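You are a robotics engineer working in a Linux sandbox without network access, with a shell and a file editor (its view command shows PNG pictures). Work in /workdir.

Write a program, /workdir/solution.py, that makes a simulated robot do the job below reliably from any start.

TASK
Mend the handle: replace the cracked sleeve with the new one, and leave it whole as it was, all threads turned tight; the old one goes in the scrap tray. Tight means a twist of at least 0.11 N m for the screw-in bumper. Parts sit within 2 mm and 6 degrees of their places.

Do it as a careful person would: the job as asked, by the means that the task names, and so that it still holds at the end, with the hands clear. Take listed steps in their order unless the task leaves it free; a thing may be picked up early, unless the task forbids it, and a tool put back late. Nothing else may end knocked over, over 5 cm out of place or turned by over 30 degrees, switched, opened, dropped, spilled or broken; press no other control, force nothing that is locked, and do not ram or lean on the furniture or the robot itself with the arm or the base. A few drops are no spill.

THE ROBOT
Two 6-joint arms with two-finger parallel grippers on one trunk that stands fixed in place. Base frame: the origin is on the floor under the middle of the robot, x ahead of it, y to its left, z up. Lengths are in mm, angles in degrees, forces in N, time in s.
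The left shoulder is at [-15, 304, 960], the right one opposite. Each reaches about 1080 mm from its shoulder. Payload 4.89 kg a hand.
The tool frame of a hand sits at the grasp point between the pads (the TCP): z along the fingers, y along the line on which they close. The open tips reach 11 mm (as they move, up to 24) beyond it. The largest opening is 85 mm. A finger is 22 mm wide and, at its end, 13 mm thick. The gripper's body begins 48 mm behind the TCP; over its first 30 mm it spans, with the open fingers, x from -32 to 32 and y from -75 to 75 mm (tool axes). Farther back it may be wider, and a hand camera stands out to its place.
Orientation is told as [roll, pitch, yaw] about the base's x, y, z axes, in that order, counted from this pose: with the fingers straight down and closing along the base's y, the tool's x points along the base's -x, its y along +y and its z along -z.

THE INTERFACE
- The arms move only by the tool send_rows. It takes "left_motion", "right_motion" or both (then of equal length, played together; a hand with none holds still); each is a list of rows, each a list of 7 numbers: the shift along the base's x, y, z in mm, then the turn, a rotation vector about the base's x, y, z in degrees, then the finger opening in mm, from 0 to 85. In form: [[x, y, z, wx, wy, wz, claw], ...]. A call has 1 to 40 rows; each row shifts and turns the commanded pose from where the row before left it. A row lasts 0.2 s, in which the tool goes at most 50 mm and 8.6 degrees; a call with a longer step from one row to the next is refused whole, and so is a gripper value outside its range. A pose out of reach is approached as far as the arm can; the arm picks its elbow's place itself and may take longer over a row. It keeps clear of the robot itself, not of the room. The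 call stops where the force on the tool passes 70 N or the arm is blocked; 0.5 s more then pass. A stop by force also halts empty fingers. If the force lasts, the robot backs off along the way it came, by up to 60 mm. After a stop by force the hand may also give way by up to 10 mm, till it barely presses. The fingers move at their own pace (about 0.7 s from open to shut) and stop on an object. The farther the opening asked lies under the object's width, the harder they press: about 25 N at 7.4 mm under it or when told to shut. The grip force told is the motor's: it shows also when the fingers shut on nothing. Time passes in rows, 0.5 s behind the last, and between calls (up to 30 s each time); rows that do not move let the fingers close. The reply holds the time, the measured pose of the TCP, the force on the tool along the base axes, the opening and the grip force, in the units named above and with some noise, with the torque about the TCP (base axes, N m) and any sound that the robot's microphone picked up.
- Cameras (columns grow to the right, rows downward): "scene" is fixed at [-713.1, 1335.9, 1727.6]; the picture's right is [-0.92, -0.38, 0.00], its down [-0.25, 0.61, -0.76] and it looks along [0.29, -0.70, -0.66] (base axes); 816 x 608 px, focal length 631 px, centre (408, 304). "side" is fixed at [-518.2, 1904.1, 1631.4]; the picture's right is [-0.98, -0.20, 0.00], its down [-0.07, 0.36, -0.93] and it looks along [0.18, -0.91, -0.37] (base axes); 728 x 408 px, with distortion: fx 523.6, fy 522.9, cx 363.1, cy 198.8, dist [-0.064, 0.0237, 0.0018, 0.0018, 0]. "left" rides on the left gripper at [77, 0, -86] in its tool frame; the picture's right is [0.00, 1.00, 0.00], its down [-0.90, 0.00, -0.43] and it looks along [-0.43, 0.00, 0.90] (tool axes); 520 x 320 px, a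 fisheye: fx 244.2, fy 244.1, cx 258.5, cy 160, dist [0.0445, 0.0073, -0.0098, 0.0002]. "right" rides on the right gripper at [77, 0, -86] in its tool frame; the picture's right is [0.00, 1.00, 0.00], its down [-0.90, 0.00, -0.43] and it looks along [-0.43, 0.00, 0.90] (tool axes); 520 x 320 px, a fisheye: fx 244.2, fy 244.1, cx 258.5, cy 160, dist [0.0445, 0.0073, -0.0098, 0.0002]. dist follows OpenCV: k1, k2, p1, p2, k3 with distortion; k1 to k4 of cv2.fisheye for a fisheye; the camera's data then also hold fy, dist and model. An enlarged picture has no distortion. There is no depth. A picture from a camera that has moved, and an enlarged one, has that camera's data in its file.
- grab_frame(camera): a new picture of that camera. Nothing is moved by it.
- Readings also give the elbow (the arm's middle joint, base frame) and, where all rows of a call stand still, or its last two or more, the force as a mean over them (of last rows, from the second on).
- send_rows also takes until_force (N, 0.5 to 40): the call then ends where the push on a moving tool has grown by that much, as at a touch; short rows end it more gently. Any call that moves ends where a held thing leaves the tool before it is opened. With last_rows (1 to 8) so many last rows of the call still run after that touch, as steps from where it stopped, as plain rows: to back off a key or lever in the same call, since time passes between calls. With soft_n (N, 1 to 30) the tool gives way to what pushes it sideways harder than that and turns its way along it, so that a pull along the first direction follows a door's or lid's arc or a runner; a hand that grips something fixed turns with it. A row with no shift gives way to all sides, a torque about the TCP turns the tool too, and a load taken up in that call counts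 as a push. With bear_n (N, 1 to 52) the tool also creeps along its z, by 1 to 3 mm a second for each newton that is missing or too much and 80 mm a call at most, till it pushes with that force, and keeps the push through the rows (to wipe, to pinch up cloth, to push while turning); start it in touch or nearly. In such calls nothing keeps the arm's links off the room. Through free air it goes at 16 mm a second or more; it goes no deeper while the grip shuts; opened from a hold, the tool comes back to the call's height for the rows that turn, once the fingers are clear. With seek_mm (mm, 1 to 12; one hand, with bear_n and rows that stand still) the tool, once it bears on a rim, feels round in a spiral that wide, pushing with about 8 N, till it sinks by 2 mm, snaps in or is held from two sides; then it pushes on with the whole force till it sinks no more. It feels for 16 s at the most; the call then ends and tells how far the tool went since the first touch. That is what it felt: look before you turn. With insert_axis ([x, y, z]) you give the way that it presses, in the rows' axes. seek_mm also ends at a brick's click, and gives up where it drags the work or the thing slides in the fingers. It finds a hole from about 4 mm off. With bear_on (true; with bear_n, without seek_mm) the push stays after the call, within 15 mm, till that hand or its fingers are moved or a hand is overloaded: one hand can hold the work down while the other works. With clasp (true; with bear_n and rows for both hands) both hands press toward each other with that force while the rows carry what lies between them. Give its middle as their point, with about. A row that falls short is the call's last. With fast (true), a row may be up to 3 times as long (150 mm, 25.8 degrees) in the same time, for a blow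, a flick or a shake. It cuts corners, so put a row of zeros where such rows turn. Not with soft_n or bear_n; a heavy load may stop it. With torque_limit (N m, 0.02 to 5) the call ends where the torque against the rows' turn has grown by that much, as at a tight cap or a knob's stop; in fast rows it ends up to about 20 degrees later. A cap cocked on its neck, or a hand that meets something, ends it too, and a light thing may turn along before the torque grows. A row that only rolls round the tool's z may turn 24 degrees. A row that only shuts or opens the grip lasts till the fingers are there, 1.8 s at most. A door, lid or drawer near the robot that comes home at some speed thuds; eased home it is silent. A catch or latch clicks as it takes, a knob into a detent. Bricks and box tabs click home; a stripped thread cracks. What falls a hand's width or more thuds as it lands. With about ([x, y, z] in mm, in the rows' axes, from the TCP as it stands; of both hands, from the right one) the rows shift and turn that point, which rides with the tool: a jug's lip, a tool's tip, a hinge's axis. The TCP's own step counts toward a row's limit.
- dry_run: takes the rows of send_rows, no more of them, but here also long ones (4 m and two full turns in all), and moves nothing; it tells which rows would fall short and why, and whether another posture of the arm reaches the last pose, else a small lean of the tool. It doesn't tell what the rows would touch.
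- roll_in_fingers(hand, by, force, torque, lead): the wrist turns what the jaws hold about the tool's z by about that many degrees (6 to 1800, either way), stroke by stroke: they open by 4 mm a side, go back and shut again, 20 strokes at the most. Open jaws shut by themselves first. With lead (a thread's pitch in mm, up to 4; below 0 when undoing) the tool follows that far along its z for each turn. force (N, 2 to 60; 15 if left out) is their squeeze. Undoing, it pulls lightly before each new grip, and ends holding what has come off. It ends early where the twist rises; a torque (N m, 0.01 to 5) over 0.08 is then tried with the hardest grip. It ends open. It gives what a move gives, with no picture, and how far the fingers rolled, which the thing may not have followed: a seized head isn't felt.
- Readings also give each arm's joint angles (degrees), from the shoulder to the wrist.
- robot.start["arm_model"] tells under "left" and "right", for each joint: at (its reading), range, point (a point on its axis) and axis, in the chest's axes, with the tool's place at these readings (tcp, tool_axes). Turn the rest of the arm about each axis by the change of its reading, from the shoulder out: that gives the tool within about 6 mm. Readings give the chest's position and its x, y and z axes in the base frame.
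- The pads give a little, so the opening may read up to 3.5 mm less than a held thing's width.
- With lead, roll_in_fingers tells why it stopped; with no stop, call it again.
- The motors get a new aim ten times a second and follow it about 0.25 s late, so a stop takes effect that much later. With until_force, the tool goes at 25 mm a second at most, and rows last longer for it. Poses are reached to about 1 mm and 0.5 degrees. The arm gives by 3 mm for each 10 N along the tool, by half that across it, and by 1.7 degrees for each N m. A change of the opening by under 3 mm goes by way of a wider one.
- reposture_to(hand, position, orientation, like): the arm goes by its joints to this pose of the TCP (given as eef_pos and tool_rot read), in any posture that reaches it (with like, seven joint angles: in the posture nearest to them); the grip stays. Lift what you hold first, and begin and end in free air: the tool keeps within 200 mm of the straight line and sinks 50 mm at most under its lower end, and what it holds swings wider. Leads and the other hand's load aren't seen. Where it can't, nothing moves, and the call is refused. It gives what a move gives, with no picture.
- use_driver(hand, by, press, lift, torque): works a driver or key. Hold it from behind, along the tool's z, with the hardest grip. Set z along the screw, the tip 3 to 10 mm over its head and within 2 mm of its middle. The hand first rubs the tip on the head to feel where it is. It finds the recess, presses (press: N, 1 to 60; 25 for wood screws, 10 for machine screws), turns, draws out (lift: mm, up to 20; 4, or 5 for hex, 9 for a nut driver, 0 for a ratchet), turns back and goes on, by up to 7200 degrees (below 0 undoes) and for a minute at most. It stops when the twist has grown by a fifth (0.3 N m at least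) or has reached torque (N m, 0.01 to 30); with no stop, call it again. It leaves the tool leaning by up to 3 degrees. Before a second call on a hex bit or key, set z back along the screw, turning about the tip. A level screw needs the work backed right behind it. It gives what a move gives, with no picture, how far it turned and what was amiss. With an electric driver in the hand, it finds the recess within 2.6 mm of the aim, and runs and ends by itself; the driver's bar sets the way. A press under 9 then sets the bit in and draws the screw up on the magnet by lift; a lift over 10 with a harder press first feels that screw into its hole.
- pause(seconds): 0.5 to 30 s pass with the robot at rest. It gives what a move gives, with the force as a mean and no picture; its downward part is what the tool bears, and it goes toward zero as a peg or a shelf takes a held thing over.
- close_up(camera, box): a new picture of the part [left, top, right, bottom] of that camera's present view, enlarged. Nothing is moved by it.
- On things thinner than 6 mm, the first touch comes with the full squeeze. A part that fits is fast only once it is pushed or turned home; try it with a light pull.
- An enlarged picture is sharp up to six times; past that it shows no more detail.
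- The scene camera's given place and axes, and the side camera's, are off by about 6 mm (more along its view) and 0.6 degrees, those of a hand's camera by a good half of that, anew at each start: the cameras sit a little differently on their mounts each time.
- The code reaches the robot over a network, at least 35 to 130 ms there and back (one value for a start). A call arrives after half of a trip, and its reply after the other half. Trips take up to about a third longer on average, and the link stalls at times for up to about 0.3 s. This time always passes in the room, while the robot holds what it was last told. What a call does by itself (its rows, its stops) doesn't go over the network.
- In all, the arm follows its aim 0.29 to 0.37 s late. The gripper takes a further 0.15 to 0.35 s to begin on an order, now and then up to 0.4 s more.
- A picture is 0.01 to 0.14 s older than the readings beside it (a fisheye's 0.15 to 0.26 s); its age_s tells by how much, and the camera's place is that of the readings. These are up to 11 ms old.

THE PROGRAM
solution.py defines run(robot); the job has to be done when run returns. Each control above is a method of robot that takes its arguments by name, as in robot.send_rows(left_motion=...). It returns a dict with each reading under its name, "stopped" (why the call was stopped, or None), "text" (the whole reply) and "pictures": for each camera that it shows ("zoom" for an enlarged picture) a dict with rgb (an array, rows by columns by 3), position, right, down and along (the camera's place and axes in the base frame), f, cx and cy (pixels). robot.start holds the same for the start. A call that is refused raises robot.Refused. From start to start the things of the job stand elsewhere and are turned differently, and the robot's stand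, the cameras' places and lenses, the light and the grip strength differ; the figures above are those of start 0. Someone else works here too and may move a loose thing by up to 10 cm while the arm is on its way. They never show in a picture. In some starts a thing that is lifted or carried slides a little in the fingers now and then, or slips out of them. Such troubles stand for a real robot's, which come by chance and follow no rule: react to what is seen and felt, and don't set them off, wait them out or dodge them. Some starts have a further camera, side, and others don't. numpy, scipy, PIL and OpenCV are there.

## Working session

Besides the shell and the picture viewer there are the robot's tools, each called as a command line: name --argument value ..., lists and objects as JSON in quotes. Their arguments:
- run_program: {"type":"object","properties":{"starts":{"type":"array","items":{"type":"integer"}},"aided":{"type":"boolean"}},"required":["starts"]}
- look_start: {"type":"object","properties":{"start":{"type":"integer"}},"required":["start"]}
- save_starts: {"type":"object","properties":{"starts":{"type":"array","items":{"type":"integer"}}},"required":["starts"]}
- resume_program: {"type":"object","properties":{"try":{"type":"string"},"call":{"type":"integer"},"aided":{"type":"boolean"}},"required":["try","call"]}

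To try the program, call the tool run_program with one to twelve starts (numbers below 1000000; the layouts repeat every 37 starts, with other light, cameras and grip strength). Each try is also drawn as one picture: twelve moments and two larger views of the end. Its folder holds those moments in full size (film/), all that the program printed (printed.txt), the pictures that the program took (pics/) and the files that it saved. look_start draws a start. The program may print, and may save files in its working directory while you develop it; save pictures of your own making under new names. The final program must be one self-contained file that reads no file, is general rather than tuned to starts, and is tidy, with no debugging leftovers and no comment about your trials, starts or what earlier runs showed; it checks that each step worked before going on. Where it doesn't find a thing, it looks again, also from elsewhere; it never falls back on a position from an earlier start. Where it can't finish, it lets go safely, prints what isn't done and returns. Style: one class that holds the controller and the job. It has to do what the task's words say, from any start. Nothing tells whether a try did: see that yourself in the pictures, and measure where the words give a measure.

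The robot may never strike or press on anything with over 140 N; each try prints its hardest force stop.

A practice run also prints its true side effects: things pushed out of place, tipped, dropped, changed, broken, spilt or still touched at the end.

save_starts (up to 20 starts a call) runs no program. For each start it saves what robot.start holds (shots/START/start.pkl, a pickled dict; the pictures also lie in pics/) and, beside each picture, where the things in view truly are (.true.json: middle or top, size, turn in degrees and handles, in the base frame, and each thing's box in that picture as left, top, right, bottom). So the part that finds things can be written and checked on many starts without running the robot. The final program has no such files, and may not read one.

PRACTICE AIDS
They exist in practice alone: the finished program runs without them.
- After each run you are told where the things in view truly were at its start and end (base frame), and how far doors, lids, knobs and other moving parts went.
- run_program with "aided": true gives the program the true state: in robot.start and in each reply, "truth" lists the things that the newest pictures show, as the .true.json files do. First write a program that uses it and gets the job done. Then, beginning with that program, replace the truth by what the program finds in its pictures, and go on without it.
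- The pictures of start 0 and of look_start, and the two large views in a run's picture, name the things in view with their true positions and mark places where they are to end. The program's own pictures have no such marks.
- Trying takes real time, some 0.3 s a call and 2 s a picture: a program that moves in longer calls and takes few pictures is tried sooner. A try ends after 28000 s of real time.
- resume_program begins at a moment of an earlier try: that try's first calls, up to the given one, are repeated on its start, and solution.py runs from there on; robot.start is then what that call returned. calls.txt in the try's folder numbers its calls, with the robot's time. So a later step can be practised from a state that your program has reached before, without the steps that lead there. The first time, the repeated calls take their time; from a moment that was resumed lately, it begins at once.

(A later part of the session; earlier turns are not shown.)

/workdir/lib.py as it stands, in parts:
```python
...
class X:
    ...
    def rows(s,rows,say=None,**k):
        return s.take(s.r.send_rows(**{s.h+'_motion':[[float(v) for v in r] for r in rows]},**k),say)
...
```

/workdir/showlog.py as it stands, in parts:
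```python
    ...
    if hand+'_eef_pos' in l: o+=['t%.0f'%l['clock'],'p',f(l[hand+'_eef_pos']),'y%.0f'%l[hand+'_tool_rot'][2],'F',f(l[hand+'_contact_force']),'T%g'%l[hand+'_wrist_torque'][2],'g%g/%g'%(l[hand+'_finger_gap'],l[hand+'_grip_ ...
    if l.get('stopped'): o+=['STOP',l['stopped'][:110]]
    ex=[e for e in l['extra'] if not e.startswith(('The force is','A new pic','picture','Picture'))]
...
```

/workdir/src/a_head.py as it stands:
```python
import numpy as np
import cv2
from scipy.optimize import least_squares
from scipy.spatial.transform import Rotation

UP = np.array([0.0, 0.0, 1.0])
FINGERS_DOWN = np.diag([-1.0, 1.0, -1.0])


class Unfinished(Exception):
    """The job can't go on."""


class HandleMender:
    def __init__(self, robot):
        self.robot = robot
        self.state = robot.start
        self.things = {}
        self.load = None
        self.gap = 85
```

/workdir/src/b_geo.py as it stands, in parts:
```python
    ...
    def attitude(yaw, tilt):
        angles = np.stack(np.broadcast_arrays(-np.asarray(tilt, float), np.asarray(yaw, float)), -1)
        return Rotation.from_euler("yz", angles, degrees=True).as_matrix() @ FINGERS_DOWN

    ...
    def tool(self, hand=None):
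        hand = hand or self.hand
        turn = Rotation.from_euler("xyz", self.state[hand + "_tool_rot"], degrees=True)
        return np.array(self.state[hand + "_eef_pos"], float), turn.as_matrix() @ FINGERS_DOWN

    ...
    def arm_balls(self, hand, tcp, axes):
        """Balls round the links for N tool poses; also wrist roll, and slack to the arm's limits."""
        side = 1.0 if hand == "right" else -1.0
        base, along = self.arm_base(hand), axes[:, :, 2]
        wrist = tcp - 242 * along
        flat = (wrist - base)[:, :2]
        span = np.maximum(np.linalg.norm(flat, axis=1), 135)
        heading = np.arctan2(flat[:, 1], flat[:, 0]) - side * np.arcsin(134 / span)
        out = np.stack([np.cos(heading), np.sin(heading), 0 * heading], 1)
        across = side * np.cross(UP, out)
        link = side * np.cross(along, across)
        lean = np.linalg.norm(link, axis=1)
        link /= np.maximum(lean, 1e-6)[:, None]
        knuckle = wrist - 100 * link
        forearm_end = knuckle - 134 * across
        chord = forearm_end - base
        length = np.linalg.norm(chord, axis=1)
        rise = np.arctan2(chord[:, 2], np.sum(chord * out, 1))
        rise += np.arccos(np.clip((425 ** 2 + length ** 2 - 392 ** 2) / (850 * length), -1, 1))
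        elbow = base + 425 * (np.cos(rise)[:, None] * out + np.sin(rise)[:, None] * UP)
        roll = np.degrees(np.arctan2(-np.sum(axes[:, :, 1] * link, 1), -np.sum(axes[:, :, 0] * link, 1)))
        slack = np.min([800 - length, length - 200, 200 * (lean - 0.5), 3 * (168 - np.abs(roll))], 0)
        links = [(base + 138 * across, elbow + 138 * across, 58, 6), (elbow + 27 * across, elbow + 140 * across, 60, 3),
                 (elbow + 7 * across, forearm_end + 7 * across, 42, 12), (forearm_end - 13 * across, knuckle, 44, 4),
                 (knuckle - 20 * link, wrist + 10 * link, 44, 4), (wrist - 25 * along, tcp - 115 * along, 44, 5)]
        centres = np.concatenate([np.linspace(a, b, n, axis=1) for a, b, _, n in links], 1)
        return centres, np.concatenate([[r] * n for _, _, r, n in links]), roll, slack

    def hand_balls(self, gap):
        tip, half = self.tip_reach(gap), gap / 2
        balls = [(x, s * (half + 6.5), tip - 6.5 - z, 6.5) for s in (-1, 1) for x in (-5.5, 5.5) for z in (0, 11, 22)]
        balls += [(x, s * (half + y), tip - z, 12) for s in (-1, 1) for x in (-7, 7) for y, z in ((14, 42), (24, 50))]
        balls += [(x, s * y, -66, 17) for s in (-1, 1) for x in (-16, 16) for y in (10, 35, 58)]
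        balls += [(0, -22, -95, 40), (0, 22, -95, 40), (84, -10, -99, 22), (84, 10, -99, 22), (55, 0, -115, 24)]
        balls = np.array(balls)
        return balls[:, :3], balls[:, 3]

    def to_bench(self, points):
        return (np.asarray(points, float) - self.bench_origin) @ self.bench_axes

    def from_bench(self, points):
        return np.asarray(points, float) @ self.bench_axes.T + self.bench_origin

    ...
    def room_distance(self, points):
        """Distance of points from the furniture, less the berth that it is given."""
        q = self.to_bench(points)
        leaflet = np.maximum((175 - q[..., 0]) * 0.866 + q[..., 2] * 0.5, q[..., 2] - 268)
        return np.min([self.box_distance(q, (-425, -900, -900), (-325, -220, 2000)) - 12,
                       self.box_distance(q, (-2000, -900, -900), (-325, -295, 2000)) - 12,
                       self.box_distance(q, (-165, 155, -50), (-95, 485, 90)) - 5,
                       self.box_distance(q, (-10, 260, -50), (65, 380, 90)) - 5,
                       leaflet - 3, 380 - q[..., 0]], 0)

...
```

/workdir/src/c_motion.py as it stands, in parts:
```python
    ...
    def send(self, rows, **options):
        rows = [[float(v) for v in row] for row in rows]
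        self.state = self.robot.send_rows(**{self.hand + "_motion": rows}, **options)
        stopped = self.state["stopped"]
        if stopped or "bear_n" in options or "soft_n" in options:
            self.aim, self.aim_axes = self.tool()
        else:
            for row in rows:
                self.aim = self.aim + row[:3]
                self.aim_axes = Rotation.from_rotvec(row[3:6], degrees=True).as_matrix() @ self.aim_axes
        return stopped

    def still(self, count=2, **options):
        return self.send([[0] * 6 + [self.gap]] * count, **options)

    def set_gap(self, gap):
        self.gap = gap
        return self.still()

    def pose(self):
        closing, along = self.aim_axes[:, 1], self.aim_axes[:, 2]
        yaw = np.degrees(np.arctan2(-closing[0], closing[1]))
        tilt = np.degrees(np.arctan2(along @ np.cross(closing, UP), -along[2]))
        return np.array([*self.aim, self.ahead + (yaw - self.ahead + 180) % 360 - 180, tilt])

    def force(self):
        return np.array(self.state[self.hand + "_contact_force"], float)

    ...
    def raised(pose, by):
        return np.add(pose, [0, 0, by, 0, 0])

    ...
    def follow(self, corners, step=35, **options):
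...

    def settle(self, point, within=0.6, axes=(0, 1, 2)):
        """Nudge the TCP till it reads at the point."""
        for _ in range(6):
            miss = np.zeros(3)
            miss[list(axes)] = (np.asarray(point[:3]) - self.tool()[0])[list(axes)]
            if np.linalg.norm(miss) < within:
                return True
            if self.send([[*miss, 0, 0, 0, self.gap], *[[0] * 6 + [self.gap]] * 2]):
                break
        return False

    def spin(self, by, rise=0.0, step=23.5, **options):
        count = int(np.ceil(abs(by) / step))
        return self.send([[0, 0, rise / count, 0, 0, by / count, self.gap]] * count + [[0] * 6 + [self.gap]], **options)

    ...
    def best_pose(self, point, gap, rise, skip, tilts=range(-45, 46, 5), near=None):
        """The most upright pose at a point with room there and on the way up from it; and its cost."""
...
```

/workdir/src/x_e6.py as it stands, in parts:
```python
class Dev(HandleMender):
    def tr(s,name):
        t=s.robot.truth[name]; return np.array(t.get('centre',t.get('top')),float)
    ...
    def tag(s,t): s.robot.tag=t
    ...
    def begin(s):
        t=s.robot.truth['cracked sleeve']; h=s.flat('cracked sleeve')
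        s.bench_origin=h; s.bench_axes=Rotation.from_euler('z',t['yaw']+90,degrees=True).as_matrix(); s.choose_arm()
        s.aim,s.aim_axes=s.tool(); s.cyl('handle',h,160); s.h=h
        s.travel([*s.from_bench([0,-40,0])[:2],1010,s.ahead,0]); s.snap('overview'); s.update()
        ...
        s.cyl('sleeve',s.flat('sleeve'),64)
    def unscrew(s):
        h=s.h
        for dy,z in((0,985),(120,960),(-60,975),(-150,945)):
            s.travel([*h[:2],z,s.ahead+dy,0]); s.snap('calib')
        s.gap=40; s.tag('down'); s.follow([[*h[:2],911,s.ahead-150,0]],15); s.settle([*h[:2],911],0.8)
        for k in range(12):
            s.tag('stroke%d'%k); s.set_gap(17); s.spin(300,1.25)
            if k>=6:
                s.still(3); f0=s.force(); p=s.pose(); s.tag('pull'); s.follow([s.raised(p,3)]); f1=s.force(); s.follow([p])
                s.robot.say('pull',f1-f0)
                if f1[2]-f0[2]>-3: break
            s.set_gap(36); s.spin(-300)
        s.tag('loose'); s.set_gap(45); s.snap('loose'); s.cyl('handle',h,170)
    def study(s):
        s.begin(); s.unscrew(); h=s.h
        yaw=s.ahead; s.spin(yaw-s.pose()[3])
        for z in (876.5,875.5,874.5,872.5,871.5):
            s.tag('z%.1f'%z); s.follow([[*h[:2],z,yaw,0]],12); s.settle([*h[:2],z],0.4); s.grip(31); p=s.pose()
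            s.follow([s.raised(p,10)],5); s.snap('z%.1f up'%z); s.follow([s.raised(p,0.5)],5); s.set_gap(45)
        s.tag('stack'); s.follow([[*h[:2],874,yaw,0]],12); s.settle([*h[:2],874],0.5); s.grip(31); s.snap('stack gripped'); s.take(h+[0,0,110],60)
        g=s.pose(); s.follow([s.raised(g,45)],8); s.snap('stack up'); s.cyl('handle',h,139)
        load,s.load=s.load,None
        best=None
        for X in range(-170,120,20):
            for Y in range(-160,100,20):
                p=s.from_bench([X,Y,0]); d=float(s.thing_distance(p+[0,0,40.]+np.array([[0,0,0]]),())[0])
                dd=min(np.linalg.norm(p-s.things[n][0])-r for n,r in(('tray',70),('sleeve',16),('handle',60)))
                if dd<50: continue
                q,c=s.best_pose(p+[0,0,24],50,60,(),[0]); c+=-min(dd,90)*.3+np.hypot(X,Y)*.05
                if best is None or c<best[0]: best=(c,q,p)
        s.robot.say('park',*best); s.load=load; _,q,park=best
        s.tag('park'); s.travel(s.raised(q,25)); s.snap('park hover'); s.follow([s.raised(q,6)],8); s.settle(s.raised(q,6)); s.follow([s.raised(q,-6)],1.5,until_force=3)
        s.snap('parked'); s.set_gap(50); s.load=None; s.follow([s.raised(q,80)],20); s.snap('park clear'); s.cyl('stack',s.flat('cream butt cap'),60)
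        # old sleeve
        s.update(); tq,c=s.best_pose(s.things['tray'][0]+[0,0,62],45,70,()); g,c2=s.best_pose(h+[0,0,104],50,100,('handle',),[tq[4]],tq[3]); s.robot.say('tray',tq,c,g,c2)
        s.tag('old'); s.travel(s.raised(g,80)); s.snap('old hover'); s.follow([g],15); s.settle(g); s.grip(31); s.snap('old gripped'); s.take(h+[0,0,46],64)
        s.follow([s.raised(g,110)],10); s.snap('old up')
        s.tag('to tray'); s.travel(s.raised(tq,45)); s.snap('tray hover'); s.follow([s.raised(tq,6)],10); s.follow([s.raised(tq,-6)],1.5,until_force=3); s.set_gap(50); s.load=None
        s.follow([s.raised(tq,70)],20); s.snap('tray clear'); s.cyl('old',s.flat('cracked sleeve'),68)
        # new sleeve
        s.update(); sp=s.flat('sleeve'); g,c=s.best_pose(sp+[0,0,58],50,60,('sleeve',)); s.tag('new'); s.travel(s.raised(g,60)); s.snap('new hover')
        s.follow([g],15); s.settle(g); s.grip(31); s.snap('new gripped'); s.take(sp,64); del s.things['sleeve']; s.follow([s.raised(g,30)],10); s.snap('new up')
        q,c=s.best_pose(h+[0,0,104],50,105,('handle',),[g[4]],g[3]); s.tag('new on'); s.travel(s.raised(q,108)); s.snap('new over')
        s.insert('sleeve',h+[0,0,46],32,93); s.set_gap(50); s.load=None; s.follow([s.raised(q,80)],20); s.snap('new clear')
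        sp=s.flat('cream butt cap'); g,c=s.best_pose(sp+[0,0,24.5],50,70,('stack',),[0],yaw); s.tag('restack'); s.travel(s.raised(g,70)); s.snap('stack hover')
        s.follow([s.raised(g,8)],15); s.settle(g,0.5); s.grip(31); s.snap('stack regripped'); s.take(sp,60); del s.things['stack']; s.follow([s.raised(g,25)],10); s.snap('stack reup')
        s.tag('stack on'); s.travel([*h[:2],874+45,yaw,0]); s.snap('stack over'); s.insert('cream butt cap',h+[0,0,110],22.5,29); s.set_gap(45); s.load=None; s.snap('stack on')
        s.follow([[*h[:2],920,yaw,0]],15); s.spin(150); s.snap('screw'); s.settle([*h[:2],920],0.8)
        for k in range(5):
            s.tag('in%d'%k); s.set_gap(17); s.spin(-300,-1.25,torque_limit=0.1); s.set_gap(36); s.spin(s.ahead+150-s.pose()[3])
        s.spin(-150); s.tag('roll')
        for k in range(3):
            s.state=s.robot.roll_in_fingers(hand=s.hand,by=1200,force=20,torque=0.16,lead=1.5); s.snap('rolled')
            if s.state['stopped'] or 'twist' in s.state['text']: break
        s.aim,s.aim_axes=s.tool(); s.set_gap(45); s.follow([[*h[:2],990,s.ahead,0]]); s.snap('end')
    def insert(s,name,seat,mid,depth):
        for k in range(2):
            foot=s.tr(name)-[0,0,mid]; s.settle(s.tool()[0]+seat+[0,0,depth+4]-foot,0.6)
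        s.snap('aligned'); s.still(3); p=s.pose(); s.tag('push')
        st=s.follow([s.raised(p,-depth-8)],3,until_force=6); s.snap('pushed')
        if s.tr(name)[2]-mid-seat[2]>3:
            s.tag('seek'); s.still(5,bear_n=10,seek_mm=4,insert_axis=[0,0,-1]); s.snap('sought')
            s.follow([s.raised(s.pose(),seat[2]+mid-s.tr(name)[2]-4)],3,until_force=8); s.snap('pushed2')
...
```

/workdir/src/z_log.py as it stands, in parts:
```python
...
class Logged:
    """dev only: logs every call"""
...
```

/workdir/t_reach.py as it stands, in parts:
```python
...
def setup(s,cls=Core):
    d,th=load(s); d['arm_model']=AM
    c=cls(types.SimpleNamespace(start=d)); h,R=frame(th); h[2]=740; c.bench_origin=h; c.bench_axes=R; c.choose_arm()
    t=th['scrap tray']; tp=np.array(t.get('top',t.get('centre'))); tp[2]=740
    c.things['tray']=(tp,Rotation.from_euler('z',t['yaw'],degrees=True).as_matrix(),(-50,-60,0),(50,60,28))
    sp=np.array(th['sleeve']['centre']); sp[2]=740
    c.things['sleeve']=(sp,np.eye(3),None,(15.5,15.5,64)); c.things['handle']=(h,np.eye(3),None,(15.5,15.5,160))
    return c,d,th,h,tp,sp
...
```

View /workdir/v/a.png

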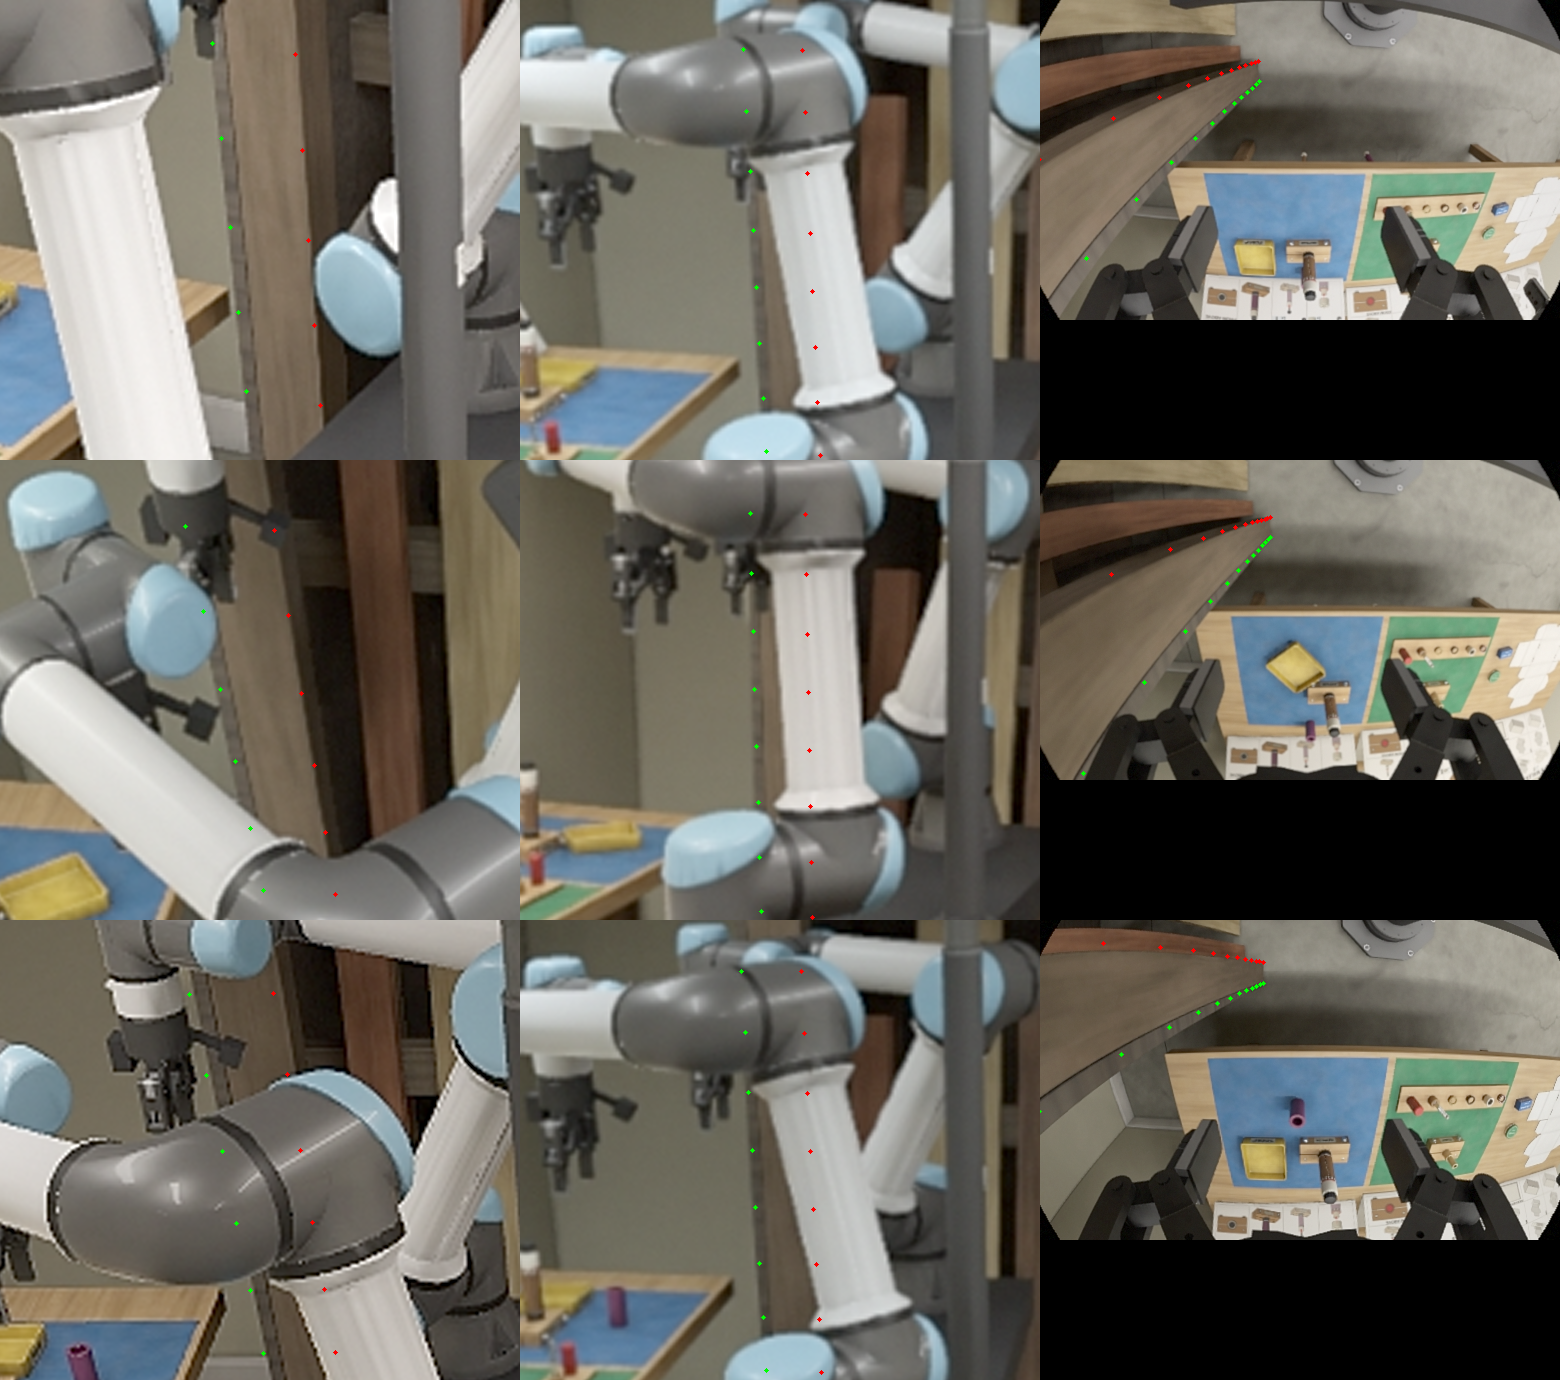

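```bash
cd /workdir && python3 - <<'E'
e=open('src/x_e6.py').read()
i=e.index('    def unscrew(s)')
open('src/y_base.py','w').write(e[:i])
open('src/x_e7.py','w').write('''
    def study(s):
        s.begin(); s.gap=30
        for X,z in ((-170,880),(-80,960),(20,1040),(30,860),(90,900)):
            P=[np.array([*s.from_bench([X,Y,0])[:2],z,s.ahead+60,0]) for Y in range(-50,-260,-3)]
            def room(p):
                A,rad,_,_=s.arm_balls(s.hand,p[None,:3],s.attitude(p[3],p[4])[None]); return (s.room_distance(A[0])-rad)[:21].min()
            P=[p for p in P if room(p)<24]
            s.follow([[*s.from_bench([-60,-50,0])[:2],1000,s.ahead+60,0],[*P[0][:2],max(z,1000),*P[0][3:]],P[0]])
            for p in P:
                s.follow([p])
                if 'leant' in s.state['text'] or s.state['stopped']:
                    q,R=s.tool(); A,rad,_,_=s.arm_balls(s.hand,q[None],R[None])
                    print(X,z,'model',room(p).round(1),room(np.r_[q,p[3:]]).round(1),s.to_bench(s.state['right_elbow']).round(),s.to_bench(A[0,9]).round(),s.to_bench(A[0,20]).round(),s.state['text'].split('leant')[-1][14:26]); break
            s.follow([P[0],[*P[0][:2],1000,*P[0][3:]]])
def run(robot):
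    Dev(Logged(robot)).study()
''')
E
cat src/a_head.py src/b_geo.py src/c_motion.py src/z_log.py src/y_base.py src/x_e7.py > solution.py
```

```text
(no output)
```

run_program --starts '[0,14]' --aided true

```text
start 0: the program ran to its end; ended at 120 s after 81 calls; force stops 0; side effects: none; picture: runs/012_start0/film.png
truly, at the start (base frame, mm): sleeve middle [824.0, -313.0, 772.0], turned -81.0 degrees; black stitch ring middle [733.0, -310.0, 853.0], turned -90.0 degrees; cream butt cap middle [733.0, -310.0, 872.0], turned -90.0 degrees; screw-in bumper middle [733.0, -310.0, 875.0], turned -90.0 degrees; cracked sleeve middle [733.0, -310.0, 818.0], turned -90.0 degrees; scrap tray top [763.0, -450.0, 744.0], turned -90.0 degrees; nickel joint pin middle [603.0, -71.0, 788.0], turned -90.0 degrees; brass joint ring middle [603.0, -17.0, 760.0], turned -90.0 degrees; black joint ring middle [603.0, 37.0, 760.0], turned -90.0 degrees; red joint protector middle [603.0, -125.0, 774.0], turned -90.0 degrees; cream joint collar middle [603.0, 91.0, 766.0], turned -90.0 degrees; joint parts board middle [603.0, 10.0, 755.0], turned -90.0 degrees; purple stitch ring middle [603.0, 145.0, 761.0], turned -90.0 degrees
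truly, at the end (base frame, mm): sleeve middle [824.0, -313.0, 772.0], turned -81.0 degrees; black stitch ring middle [733.0, -310.0, 853.0], turned -90.0 degrees; red trim ring middle [733.0, -310.0, 858.0], turned -90.0 degrees; cream butt cap middle [733.0, -310.0, 872.0], turned -90.0 degrees; screw-in bumper middle [733.0, -310.0, 875.0], turned -90.0 degrees; cracked sleeve middle [733.0, -310.0, 818.0], turned -90.0 degrees; scrap tray top [763.0, -450.0, 744.0], turned -90.0 degrees; handle leaflet middle [964.0, -412.0, 873.0], turned -90.0 degrees; scrap tray middle [763.0, -450.0, 754.0], turned -90.0 degrees; nickel joint pin middle [603.0, -71.0, 788.0], turned -90.0 degrees; brass joint ring middle [603.0, -17.0, 760.0], turned -90.0 degrees; black joint ring middle [603.0, 37.0, 760.0], turned -90.0 degrees; red joint protector middle [603.0, -125.0, 774.0], turned -90.0 degrees; cream joint collar middle [603.0, 91.0, 766.0], turned -90.0 degrees; joint parts board middle [603.0, 10.0, 755.0], turned -90.0 degrees; purple stitch ring middle [603.0, 145.0, 761.0], turned -90.0 degrees
-170 880 model 10.4 18.7 [-591. -111.  637.] [-594. -112.  637.] [-234. -160.  489.]  up to 22 N

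-80 960 model -3.3 -2.4 [-553. -124.  625.] [-551. -125.  627.] [-202. -193.  462.]  up to 18 N

20 1040 model -11.8 -11.8 [-485. -144.  598.] [-483. -143.  599.] [-104. -225.  543.]  up to 5 N
c
30 860 model -0.1 0.7 [-422. -149.  560.] [-423. -148.  562.] [ -91. -209.  362.]  up to 20 N

90 900 model 6.2 7.4 [-394. -150.  538.] [-391. -148.  536.] [ -28. -207.  402.]  up to 17 N

start 14: the program ran to its end; ended at 127 s after 89 calls; force stops 0; side effects: none; picture: runs/012_start14/film.png
truly, at the start (base frame, mm): sleeve middle [565.0, -422.0, 772.0], turned 158.0 degrees; black stitch ring middle [683.0, -360.0, 853.0], turned -90.0 degrees; cream butt cap middle [683.0, -360.0, 872.0], turned -90.0 degrees; screw-in bumper middle [683.0, -360.0, 875.0], turned -90.0 degrees; cracked sleeve middle [683.0, -360.0, 818.0], turned -90.0 degrees; scrap tray top [713.0, -500.0, 744.0], turned -90.0 degrees; nickel joint pin middle [553.0, -121.0, 788.0], turned -90.0 degrees; brass joint ring middle [553.0, -67.0, 760.0], turned -90.0 degrees; red joint protector middle [553.0, -175.0, 774.0], turned -90.0 degrees; black joint ring middle [553.0, -13.0, 760.0], turned -90.0 degrees; cream joint collar middle [553.0, 41.0, 766.0], turned -90.0 degrees; joint parts board middle [553.0, -40.0, 755.0], turned -90.0 degrees; purple stitch ring middle [553.0, 95.0, 761.0], turned -90.0 degrees; blue chalk box middle [578.0, 210.0, 751.0], turned -82.0 degrees
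truly, at the end (base frame, mm): sleeve middle [565.0, -422.0, 772.0], turned 158.0 degrees; black stitch ring middle [683.0, -360.0, 853.0], turned -90.0 degrees; red trim ring middle [683.0, -360.0, 858.0], turned -90.0 degrees; cream butt cap middle [683.0, -360.0, 872.0], turned -90.0 degrees; screw-in bumper middle [683.0, -360.0, 875.0], turned -90.0 degrees; cracked sleeve middle [683.0, -360.0, 818.0], turned -90.0 degrees; scrap tray top [713.0, -500.0, 744.0], turned -90.0 degrees; scrap tray middle [713.0, -500.0, 754.0], turned -90.0 degrees; handle leaflet middle [1002.0, -460.0, 873.0], turned -87.0 degrees; nickel joint pin middle [553.0, -121.0, 788.0], turned -90.0 degrees; brass joint ring middle [553.0, -67.0, 760.0], turned -90.0 degrees; red joint protector middle [553.0, -175.0, 774.0], turned -90.0 degrees; black joint ring middle [553.0, -13.0, 760.0], turned -90.0 degrees; cream joint collar middle [553.0, 41.0, 766.0], turned -90.0 degrees; joint parts board middle [553.0, -40.0, 755.0], turned -90.0 degrees; purple stitch ring middle [553.0, 95.0, 761.0], turned -90.0 degrees
-170 880 model 7.6 8.4 [-580.  -66.  644.] [-581.  -66.  643.] [-303. -161.  383.]  up to 8 N
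c
-80 960 model 11.9 12.1 [-548.  -78.  637.] [-545.  -77.  638.] [-212. -187.  463.]  up to 13 N

20 1040 model -11.2 -11.0 [-475. -114.  616.] [-475. -112.  615.] [-119. -258.  542.]  up to 20 N

30 860 model -9.2 -8.5 [-412. -138.  581.] [-411. -137.  580.] [-109. -258.  361.]  up to 6 N
c
90 900 model 5.4 6.1 [-382. -138.  561.] [-382. -138.  561.] [ -45. -258.  401.]  up to 10 N
```

```bash
cd /workdir && python3 - <<'E'
g=open('src/b_geo.py').read()
old=g[g.index("        links = [(base + 138"):g.index("    def hand_balls")]
new='''        links = [(base + 138 * across, elbow + 138 * across, [58] * 6), (elbow + 27 * across, elbow + 140 * across, [60] * 3),
                 (elbow + 7 * across, forearm_end + 7 * across, [64, 63, 58, 52, 46, 44, 46, 54, 64, 66, 66, 64]),
                 (forearm_end - 13 * across, knuckle, [48] * 4), (knuckle - 20 * link, wrist + 10 * link, [48] * 4),
                 (wrist - 25 * along, tcp - 115 * along, [44] * 5)]
        centres = np.concatenate([np.linspace(a, b, len(radii), axis=1) for a, b, radii in links], 1)
        return centres, np.concatenate([radii for _, _, radii in links]), roll, slack

'''
g=g.replace(old,new).replace("(-325, -220, 2000)) - 12","(-325, -220, 2000)) - 10")
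open('src/b_geo.py','w').write(g)
m=open('src/c_motion.py').read()
m=m.replace("""@ self.aim_axes
        return stopped""","""@ self.aim_axes
            if not any(rows[-1][:6]) and np.linalg.norm(self.force()) < 3:
                self.aim += 0.3 * (self.tool()[0] - self.aim)
        return stopped""")
old=m[m.index("    def settle"):m.index("    def spin")]
m=m.replace(old,'''    def settle(self, goal, side=1.5, height=1.2):
        """Go to a pose close by, again and again till the TCP reads near enough."""
        for _ in range(8):
            miss = self.tool()[0] - goal[:3]
            if np.hypot(*miss[:2]) < side and abs(miss[2]) < height:
                return True
            if self.follow([goal], 10):
                break
        return False

''')
open('src/c_motion.py','w').write(m)
e=open('src/x_e6.py').read()
e=e[e.index('    def unscrew(s)'):]
e=e.replace("s.settle([*h[:2],911],0.8)","s.settle(np.r_[h[:2],911,s.ahead-150,0])")
e=e[:e.index("                s.still(3); f0")]+"""                p=s.pose(); s.tag('pull'); st=s.follow([s.raised(p,8)],2,until_force=8); s.follow([p])
                if not st: break
"""+e[e.index("            s.set_gap(36); s.spin(-300)"):]
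e=e[:e.index("        for z in (876.5")]+e[e.index("        s.tag('stack'); "):]
e=e.replace("s.follow([[*h[:2],874,yaw,0]],12); s.settle([*h[:2],874],0.5)","s.follow([[*h[:2],875,yaw,0]],12); s.settle(np.r_[h[:2],875,yaw,0])")
e=e.replace("s.settle(s.raised(q,6)); ","").replace("s.settle(g,0.5)","s.settle(g,1.5,0.8)").replace("[0,0,24.5]","[0,0,25]").replace("s.settle([*h[:2],920],0.8)","")
e=e.replace("""        for k in range(2):
            foot=s.tr(name)-[0,0,mid]; s.settle(s.tool()[0]+seat+[0,0,depth+4]-foot,0.6)""","""        foot=s.tr(name)-[0,0,mid]; s.settle(np.r_[s.tool()[0]+seat+[0,0,depth+4]-foot,s.pose()[3:]],1)""")
open('src/x_e8.py','w').write(e)
E
cat src/a_head.py src/b_geo.py src/c_motion.py src/z_log.py src/y_base.py src/x_e8.py > solution.py
cat > t1.py <<'E'
import json,numpy as np
from t_reach import *
import solution as S
np.set_printoptions(suppress=True,precision=0,linewidth=200)
for s,run in ((0,'011_start0'),(0,'012_start0'),(14,'012_start14')):
  c,d,th,h,tp,sp=setup(s,S.HandleMender); out=[]
  for l in map(json.loads,open(f'runs/{run}/log.jsonl')):
    if 'right_eef_pos' in l and any('leant' in e for e in l['extra']):
        c.state=l; p,R=c.tool(); A,rad,roll,sl=c.arm_balls('right',p[None],R[None])
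        f=c.room_distance(A[0])-rad; out.append((l['n'],int(round(f.min())),int(np.argmin(f))))
  print(run,out)
for s in range(37):
    c,d,th,h,tp,sp=setup(s,S.HandleMender)
    a,ca=c.best_pose(sp+[0,0,58],50,60,('sleeve',)); b,cb=c.best_pose(tp+[0,0,62],45,60,())
    if a[4] or b[4] or max(ca,cb)>0: print(s,'sleeve',int(a[3]-c.ahead),a[4],int(ca),'tray',int(b[3]-c.ahead),b[4],int(cb),end=' | ')
E
python3 t1.py
```

```text
011_start0 [(160, -7, 11), (162, -7, 10), (163, -8, 10), (164, -7, 10), (165, -7, 10), (167, -7, 10), (169, -4, 10)]
012_start0 [(3, -2, 18), (4, -3, 18), (5, 5, 18), (20, -21, 17), (21, 3, 17), (45, -12, 14), (46, 18, 10), (64, -7, 11), (65, 17, 10), (80, -7, 11), (81, 11, 10)]
012_start14 [(11, -15, 21), (12, 0, 21), (20, -7, 17), (21, 3, 17), (46, -11, 14), (47, 23, 14), (71, -12, 12), (72, 22, 14), (88, -8, 11), (89, 15, 12)]
0 sleeve -150 0.0 -16 tray 75 -20.0 13 | 1 sleeve 0 0.0 -21 tray 0 10.0 0 | 2 sleeve 0 0.0 -17 tray 45 -10.0 2 | 3 sleeve 0 15.0 -6 tray 0 0.0 -10 | 6 sleeve 60 -5.0 -12 tray -75 5.0 -1 | 7 sleeve 165 -25.0 8 tray 0 0.0 -10 | 8 sleeve 0 0.0 -21 tray 0 5.0 -4 | 12 sleeve 0 0.0 -21 tray 45 -15.0 7 | 14 sleeve 30 -5.0 -15 tray 45 -5.0 -3 | 15 sleeve 0 15.0 -6 tray 0 0.0 -10 | 16 sleeve 0 0.0 -21 tray 0 10.0 0 | 20 sleeve 0 0.0 -21 tray 0 5.0 -4 | 22 sleeve 0 0.0 -21 tray -15 5.0 -4 | 23 sleeve 0 0.0 -21 tray 75 -5.0 -2 | 25 sleeve -30 5.0 -11 tray 0 0.0 -10 | 27 sleeve 45 -25.0 5 tray 0 0.0 -10 | 28 sleeve -30 5.0 -15 tray 0 10.0 0 | 30 sleeve 30 0.0 -20 tray 0 10.0 0 | 31 sleeve 0 0.0 -21 tray 60 -10.0 2 | 32 sleeve 45 -5.0 -14 tray 0 0.0 -10 | 33 sleeve 0 0.0 -21 tray 0 10.0 0 | 35 sleeve 0 0.0 -21 tray 0 10.0 0 | 36 sleeve 0 0.0 -21 tray 0 10.0 0 | 
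```

run_program --starts '[0]' --aided true

```text
start 0: the program ran to its end; ended at 357 s after 152 calls; force stops 0; side effects: none; picture: runs/013_start0/film.png
truly, at the start (base frame, mm): sleeve middle [824.0, -313.0, 772.0], turned -81.0 degrees; black stitch ring middle [733.0, -310.0, 853.0], turned -90.0 degrees; cream butt cap middle [733.0, -310.0, 872.0], turned -90.0 degrees; screw-in bumper middle [733.0, -310.0, 875.0], turned -90.0 degrees; cracked sleeve middle [733.0, -310.0, 818.0], turned -90.0 degrees; scrap tray top [763.0, -450.0, 744.0], turned -90.0 degrees; nickel joint pin middle [603.0, -71.0, 788.0], turned -90.0 degrees; brass joint ring middle [603.0, -17.0, 760.0], turned -90.0 degrees; black joint ring middle [603.0, 37.0, 760.0], turned -90.0 degrees; red joint protector middle [603.0, -125.0, 774.0], turned -90.0 degrees; cream joint collar middle [603.0, 91.0, 766.0], turned -90.0 degrees; joint parts board middle [603.0, 10.0, 755.0], turned -90.0 degrees; purple stitch ring middle [603.0, 145.0, 761.0], turned -90.0 degrees
truly, at the end (base frame, mm): sleeve middle [733.0, -310.0, 818.0], turned -79.0 degrees; black stitch ring middle [763.0, -450.0, 811.0], turned -91.0 degrees; red trim ring middle [733.0, -310.0, 852.0], turned -88.0 degrees; cream butt cap middle [733.0, -310.0, 872.0], turned -87.0 degrees; screw-in bumper middle [733.0, -310.0, 874.0], turned 80.0 degrees; cracked sleeve middle [763.0, -450.0, 776.0], turned -91.0 degrees; scrap tray top [763.0, -450.0, 744.0], turned -90.0 degrees; scrap tray middle [763.0, -450.0, 754.0], turned -90.0 degrees; handle leaflet middle [964.0, -412.0, 873.0], turned -90.0 degrees; red joint protector middle [603.0, -125.0, 774.0], turned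 -90.0 degrees; nickel joint pin middle [603.0, -71.0, 788.0], turned -90.0 degrees; brass joint ring middle [603.0, -17.0, 760.0], turned -90.0 degrees; black joint ring middle [603.0, 37.0, 760.0], turned -90.0 degrees; cream joint collar middle [603.0, 91.0, 766.0], turned -90.0 degrees; joint parts board middle [603.0, 10.0, 755.0], turned -90.0 degrees; purple stitch ring middle [603.0, 145.0, 761.0], turned -90.0 degrees
```

```bash
cd /workdir && sed -i "s/o+=\['STOP',l\['stopped'\]\[:110\]\]/o+=['STOP',re.sub(r'stopped in row|.(right|left) hand.|the commanded pose.*|changed by as much as was asked','',l['stopped'])[:150]]/" showlog.py && python3 showlog.py 013_start0 'pull|^stack( send| gripped| up)' kcb | cut -c1-200; python3 showlog.py 013_start0 'align|push|seek|sought' ncb | cut -c1-220;  python3 showlog.py 013_start0 'in\d|roll' b | cut -c1-420
```

```text
42 pull [6,0,0,8,-0,-0,0,17] until_force=8 t97 p 732.1,-310.1,921.6 y149 F -0.2,0.6,-0.8 T0.02 g26/19.7 STOP  4 : the force on the tool ;  |k 733,-310,853 |c 733,-310,872 |b 733,-310,884 y-148
43 pull [3,0.24,-0.22,-1.01,0.03,-0.14,-0.4,17] t99 p 732.1,-310.1,921.6 y148 F -2,3.3,2.8 T0.03 g26/20.1 |k 733,-310,853 |c 733,-310,872 |b 733,-310,884 y-148
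44 pull [2,0,0,0,0,0,0,36] t100 p 733.7,-309.9,919.5 y148 F 0.7,-0.6,-0.1 T0.02 g35.5/0.1 |k 733,-310,853 |c 733,-310,872 |b 733,-310,884 y-149
45 pull [14,0,0,0,0,0,-300,36] t104 p 733.2,-310.3,919.9 y-152 F -0.5,-0.7,0.2 T-0.02 g35.5/0 |k 733,-310,853 |c 733,-310,872 |b 733,-310,884 y-149
48 pull [6,0,0,8,0,0,-0,17] until_force=8 t111 p 732.2,-310.8,929.2 y148 F 0,4,-1.7 T-0.01 g25.8/20 |k 733,-310,853 |c 733,-310,872 |b 733,-311,893 y152
49 pull [3,0,0,-8,0,0,-0,17] t112 p 733,-309.4,920.2 y148 F -0.2,4.6,0.1 T0.01 g25.8/20.2 |k 733,-310,853 |c 733,-310,872 |b 733,-310,884 y151
53 stack [6,0.37,0.39,-46.01,-0,-0,-0,45] t118 p 733,-310,874.6 y-2 F 0.1,-0.6,0.3 T0.01 g44.9/0.2 |k 733,-310,853 |c 733,-310,872 |b 733,-310,884 y151
54 stack [2,0,0,0,0,0,0,22] t120 p 733,-309.8,874.6 y-2 F 0.3,1.5,-0.3 T-0.02 g31.3/21 |k 733,-311,853 |c 733,-311,873 |b 733,-310,884 y151
55 stack [2,0,0,0,0,0,0,22] t121 p 733,-309.8,874.6 y-2 F -0.1,0.4,0.3 T-0.01 g31.3/21.8 |k 733,-311,853 |c 733,-311,873 |b 733,-310,884 y151
56 stack gripped grab |k 733,-311,853 |c 733,-311,873 |b 733,-310,884 y151
57 stack gripped [8,0,0,45,-0,-0,0,22] t124 p 733.7,-310,919.6 y-2 F -0.1,0.1,-1 T0.01 g31.3/21.4 |k 733,-310,853 |c 734,-310,916 t1 |b 734,-310,918 t1 y152
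58 stack up grab |k 733,-310,853 |c 734,-310,915 t1 |b 734,-310,918 t1 y152
  # 58 park -24.88 [583.0, -310.0, 764.0, -1.8, 0.0] [583.0, -310.0, 740.0]
  # 66 tray [763.0, -450.0, 802.0, 73.2, -20.0] 13.57 [733.0, -310.0, 844.0, 73.2, -20.0] -1.0
  # 58 park -24.88 [583.0, -310.0, 764.0, -1.8, 0.0] [583.0, -310.0, 740.0]
  # 66 tray [763.0, -450.0, 802.0, 73.2, -20.0] 13.57 [733.0, -310.0, 844.0, 73.2, -20.0] -1.0
93 aligned grab |n 732,-310,915 |c 584,-310,756 |b 584,-310,766 y152
94 aligned [3,0,0,0,0,0,0,22] t186 p 733.1,-309.7,941.4 y-152 F 0.4,-0.4,-0.5 T0.02 g30.2/23.8 |n 732,-310,915 |c 584,-310,756 |b 584,-310,766 y152
95 push [36,0,0,-101,-0,0,-0,22] until_force=6 t194 p 734.3,-309.1,843.8 y-152 F 0,0.4,1.3 T0.02 g30.2/24.3 STOP  35 : the force on the tool ;  |n 733,-310,818 |c 584,-310,756 |b 584,-310,766 y152
96 pushed grab |n 733,-310,818 |c 584,-310,756 |b 584,-310,766 y152
97 pushed [2,0,0,0,0,0,0,50] t196 p 734.3,-309.1,843.8 y-152 F -0.5,-0.1,0.1 T-0.01 g50.5/0 |n 733,-310,818 |c 584,-310,756 |b 584,-310,766 y152
98 pushed [7,-1.3,-0.9,80.2,0.04,0.14,0.2,50] t198 p 733.7,-310,923.7 y-152 F 0.3,0.4,0 T-0.03 g50.5/0 |n 733,-310,818 |c 584,-310,756 |b 584,-310,766 y152
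114 aligned grab |n 733,-310,818 |c 733,-310,904 |b 734,-310,907 y152
115 aligned [3,0,0,0,0,0,0,22] t222 p 733.1,-309.2,912.9 y-2 F 0.1,-0.1,-0.1 T-0.01 g31.3/24.3 |n 733,-310,818 |c 733,-310,904 |b 734,-310,907 y152
116 push [15,0,0,-37,0,0,-0,22] until_force=6 t224 p 732.7,-310.7,900.9 y-2 F -0.8,0.4,-0.1 T-0.03 g31.3/24.6 STOP  7 : the force on the tool ;  |n 733,-310,818 |c 734,-310,893 t1 |b 734,-310,895 t2 y152
117 pushed grab |n 733,-310,818 |c 734,-310,893 t1 |b 734,-310,895 t2 y152
118 seek [5,0,0,0,0,0,0,22] bear_n=10 seek_mm=4 insert_axis=[0, 0, -1] t228 p 732.5,-310.7,876.1 y-2 F 0.4,-0.2,0.2 T0.02 g31.3/24.3 STOP  5 : it sank and bears again, or is held from two sides;  ['the right tool went si
119 sought grab |n 733,-310,818 |c 733,-310,872 |b 733,-310,884 y152
120 sought [4,0,0,-3.5,-0.4,0.01,0,22] until_force=8 t230 p 732.7,-310.6,876 y-2 F -1.3,-0.1,5.7 T-0.02 g31.3/24.2 |n 733,-310,818 |c 733,-310,872 |b 733,-310,884 y152
121 pushed2 grab |n 733,-310,818 |c 733,-310,872 |b 733,-310,884 y152
122 pushed2 [2,0,0,0,0,0,0,45] t232 p 732.6,-310.6,876.1 y-2 F 1,1.5,0.2 T-0.02 g45.3/0 |n 733,-310,818 |c 733,-310,872 |b 733,-310,884 y152
  # 58 park -24.88 [583.0, -310.0, 764.0, -1.8, 0.0] [583.0, -310.0, 740.0]
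  # 66 tray [763.0, -450.0, 802.0, 73.2, -20.0] 13.57 [733.0, -310.0, 844.0, 73.2, -20.0] -1.0
127 in0 [2,0,0,0,0,0,0,17] t238 p 733.7,-310,920.1 y149 F 0.3,0.2,-0.5 T-0.03 g26.2/24.2 |b 733,-310,884 y153
128 in0 [14,0,0,-1.25,0,0,-300,17] torque_limit=0.1 t242 p 733.5,-310.7,917.9 y-152 F -0.1,-0.9,1.2 T0 g26.2/24.1 |b 733,-310,883 y-147
129 in0 [2,0,0,0,0,0,0,36] t243 p 733.5,-310.7,917.9 y-152 F -0.4,0.1,-0.6 T-0.01 g36.8/0.1 |b 733,-310,883 y-147
130 in0 [14,0,0,0,0,0,300,36] t247 p 733.7,-310.5,917.7 y148 F 0.6,-0.2,-0.6 T-0.03 g36.8/0.2 |b 733,-310,883 y-147
131 in1 [2,0,0,0,0,0,0,17] t248 p 733.3,-311.1,917.8 y148 F -2.6,-4.4,0 T0.04 g25.8/20.4 |b 733,-310,883 y-147
132 in1 [14,0,0,-1.25,0,0,-300,17] torque_limit=0.1 t252 p 733.1,-310.8,917.3 y-152 F 0.7,-0.2,0 T0.02 g25.8/19.2 |b 733,-310,882 y-87
133 in1 [2,0,0,0,0,0,0,36] t254 p 733.1,-310.8,917.3 y-152 F -0.8,0.5,0.2 T0.01 g35.3/0.1 |b 733,-310,882 y-87
134 in1 [14,0,0,0,0,0,300,36] t257 p 734.2,-308.7,917.6 y148 F -0.9,0.5,0.9 T0 g35.3/0.1 |b 733,-310,882 y-87
135 in2 [2,0,0,0,0,0,0,17] t260 p 734.3,-309.8,916.9 y148 F -1.9,-3.3,0.7 T0 g25.4/24.6 |b 733,-310,882 y-87
136 in2 [14,0,0,-1.25,0,0,-300,17] torque_limit=0.1 t263 p 734.2,-310.7,915.8 y-152 F 1.1,-2.5,0.7 T0.05 g25.4/24.7 |b 733,-310,880 y-27
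137 in2 [2,0,0,0,0,0,0,36] t265 p 733.1,-307.8,916.1 y-152 F -0.4,0.3,0.1 T0 g36.4/0 |b 733,-310,880 y-27
138 in2 [14,0,0,0,0,0,300,36] t268 p 733.2,-309.1,916.4 y148 F 0.7,-0.1,0.7 T0.02 g36.4/0 |b 733,-310,880 y-27
139 in3 [2,0,0,0,0,0,0,17] t270 p 733.1,-309.4,916.5 y148 F -0.3,-0.8,-0.5 T-0.01 g26.2/20.5 |b 733,-310,880 y-27
140 in3 [14,0,0,-1.25,0,0,-300,17] torque_limit=0.1 t273 p 733.4,-310.3,914.4 y-152 F -0.3,-0.9,-1 T0.04 g26.2/19.9 |b 733,-310,879 y33
141 in3 [2,0,0,0,0,0,0,36] t275 p 733.4,-310.3,914.4 y-152 F 0.3,0.8,0.2 T-0.04 g35.4/0.1 |b 733,-310,879 y33
142 in3 [14,0,0,0,0,0,300,36] t278 p 733.8,-310.1,913.9 y148 F 0.9,-0.4,-0.6 T-0.02 g35.4/0 |b 733,-310,879 y33
143 in4 [2,0,0,0,0,0,0,17] t280 p 734.1,-310.5,914 y148 F -1.6,-2.7,0.7 T0.06 g25.9/19.8 |b 733,-310,879 y33
144 in4 [14,0,0,-1.25,0,0,-300,17] torque_limit=0.1 t284 p 732.7,-310.2,912.9 y-152 F 0.7,-0.7,-0.6 T-0.01 g25.9/19.5 |b 733,-310,878 y93
145 in4 [2,0,0,0,0,0,0,36] t287 p 733.9,-310,913.6 y-152 F -0.8,0.4,-0.7 T0.02 g35.4/0 |b 733,-310,878 y93
146 in4 [14,0,0,0,0,0,300,36] t290 p 733.1,-308.7,914.2 y149 F -0.3,1.3,-0.6 T-0.02 g35.4/0 |b 733,-310,878 y93
147 in4 [8,0,0,0,0,0,-150,36] t293 p 733.9,-309.9,913.5 y-2 F -1.5,0.1,0.2 T0.01 g35.4/0.1 |b 733,-310,878 y93
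148 roll roll by=1200 force=20 torque=0.16 lead=1.5 t353 p 733.2,-309.4,910.4 y-21 F -0.2,0.1,-0.3 T0.02 g38.2/0 STOP the twist at the wrist rose to the torque asked for ['fingers rolled: 713.0', 'strokes: 7'] |b 733,-310,874 y80
149 rolled grab |b 733,-310,874 y80
150 rolled [2,0,0,0,0,0,0,45] t355 p 733.3,-309.4,910.4 y-21 F -0.3,0.8,-0.1 T-0.01 g45.5/0.1 |b 733,-310,874 y80
151 rolled [5,-0.23,-0.6,79.6,0.55,-0.28,18.9,45] t356 p 733.2,-310.1,990 y-2 F 0,-1.4,0.2 T-0.01 g45.5/0.1 |b 733,-310,874 y80
```

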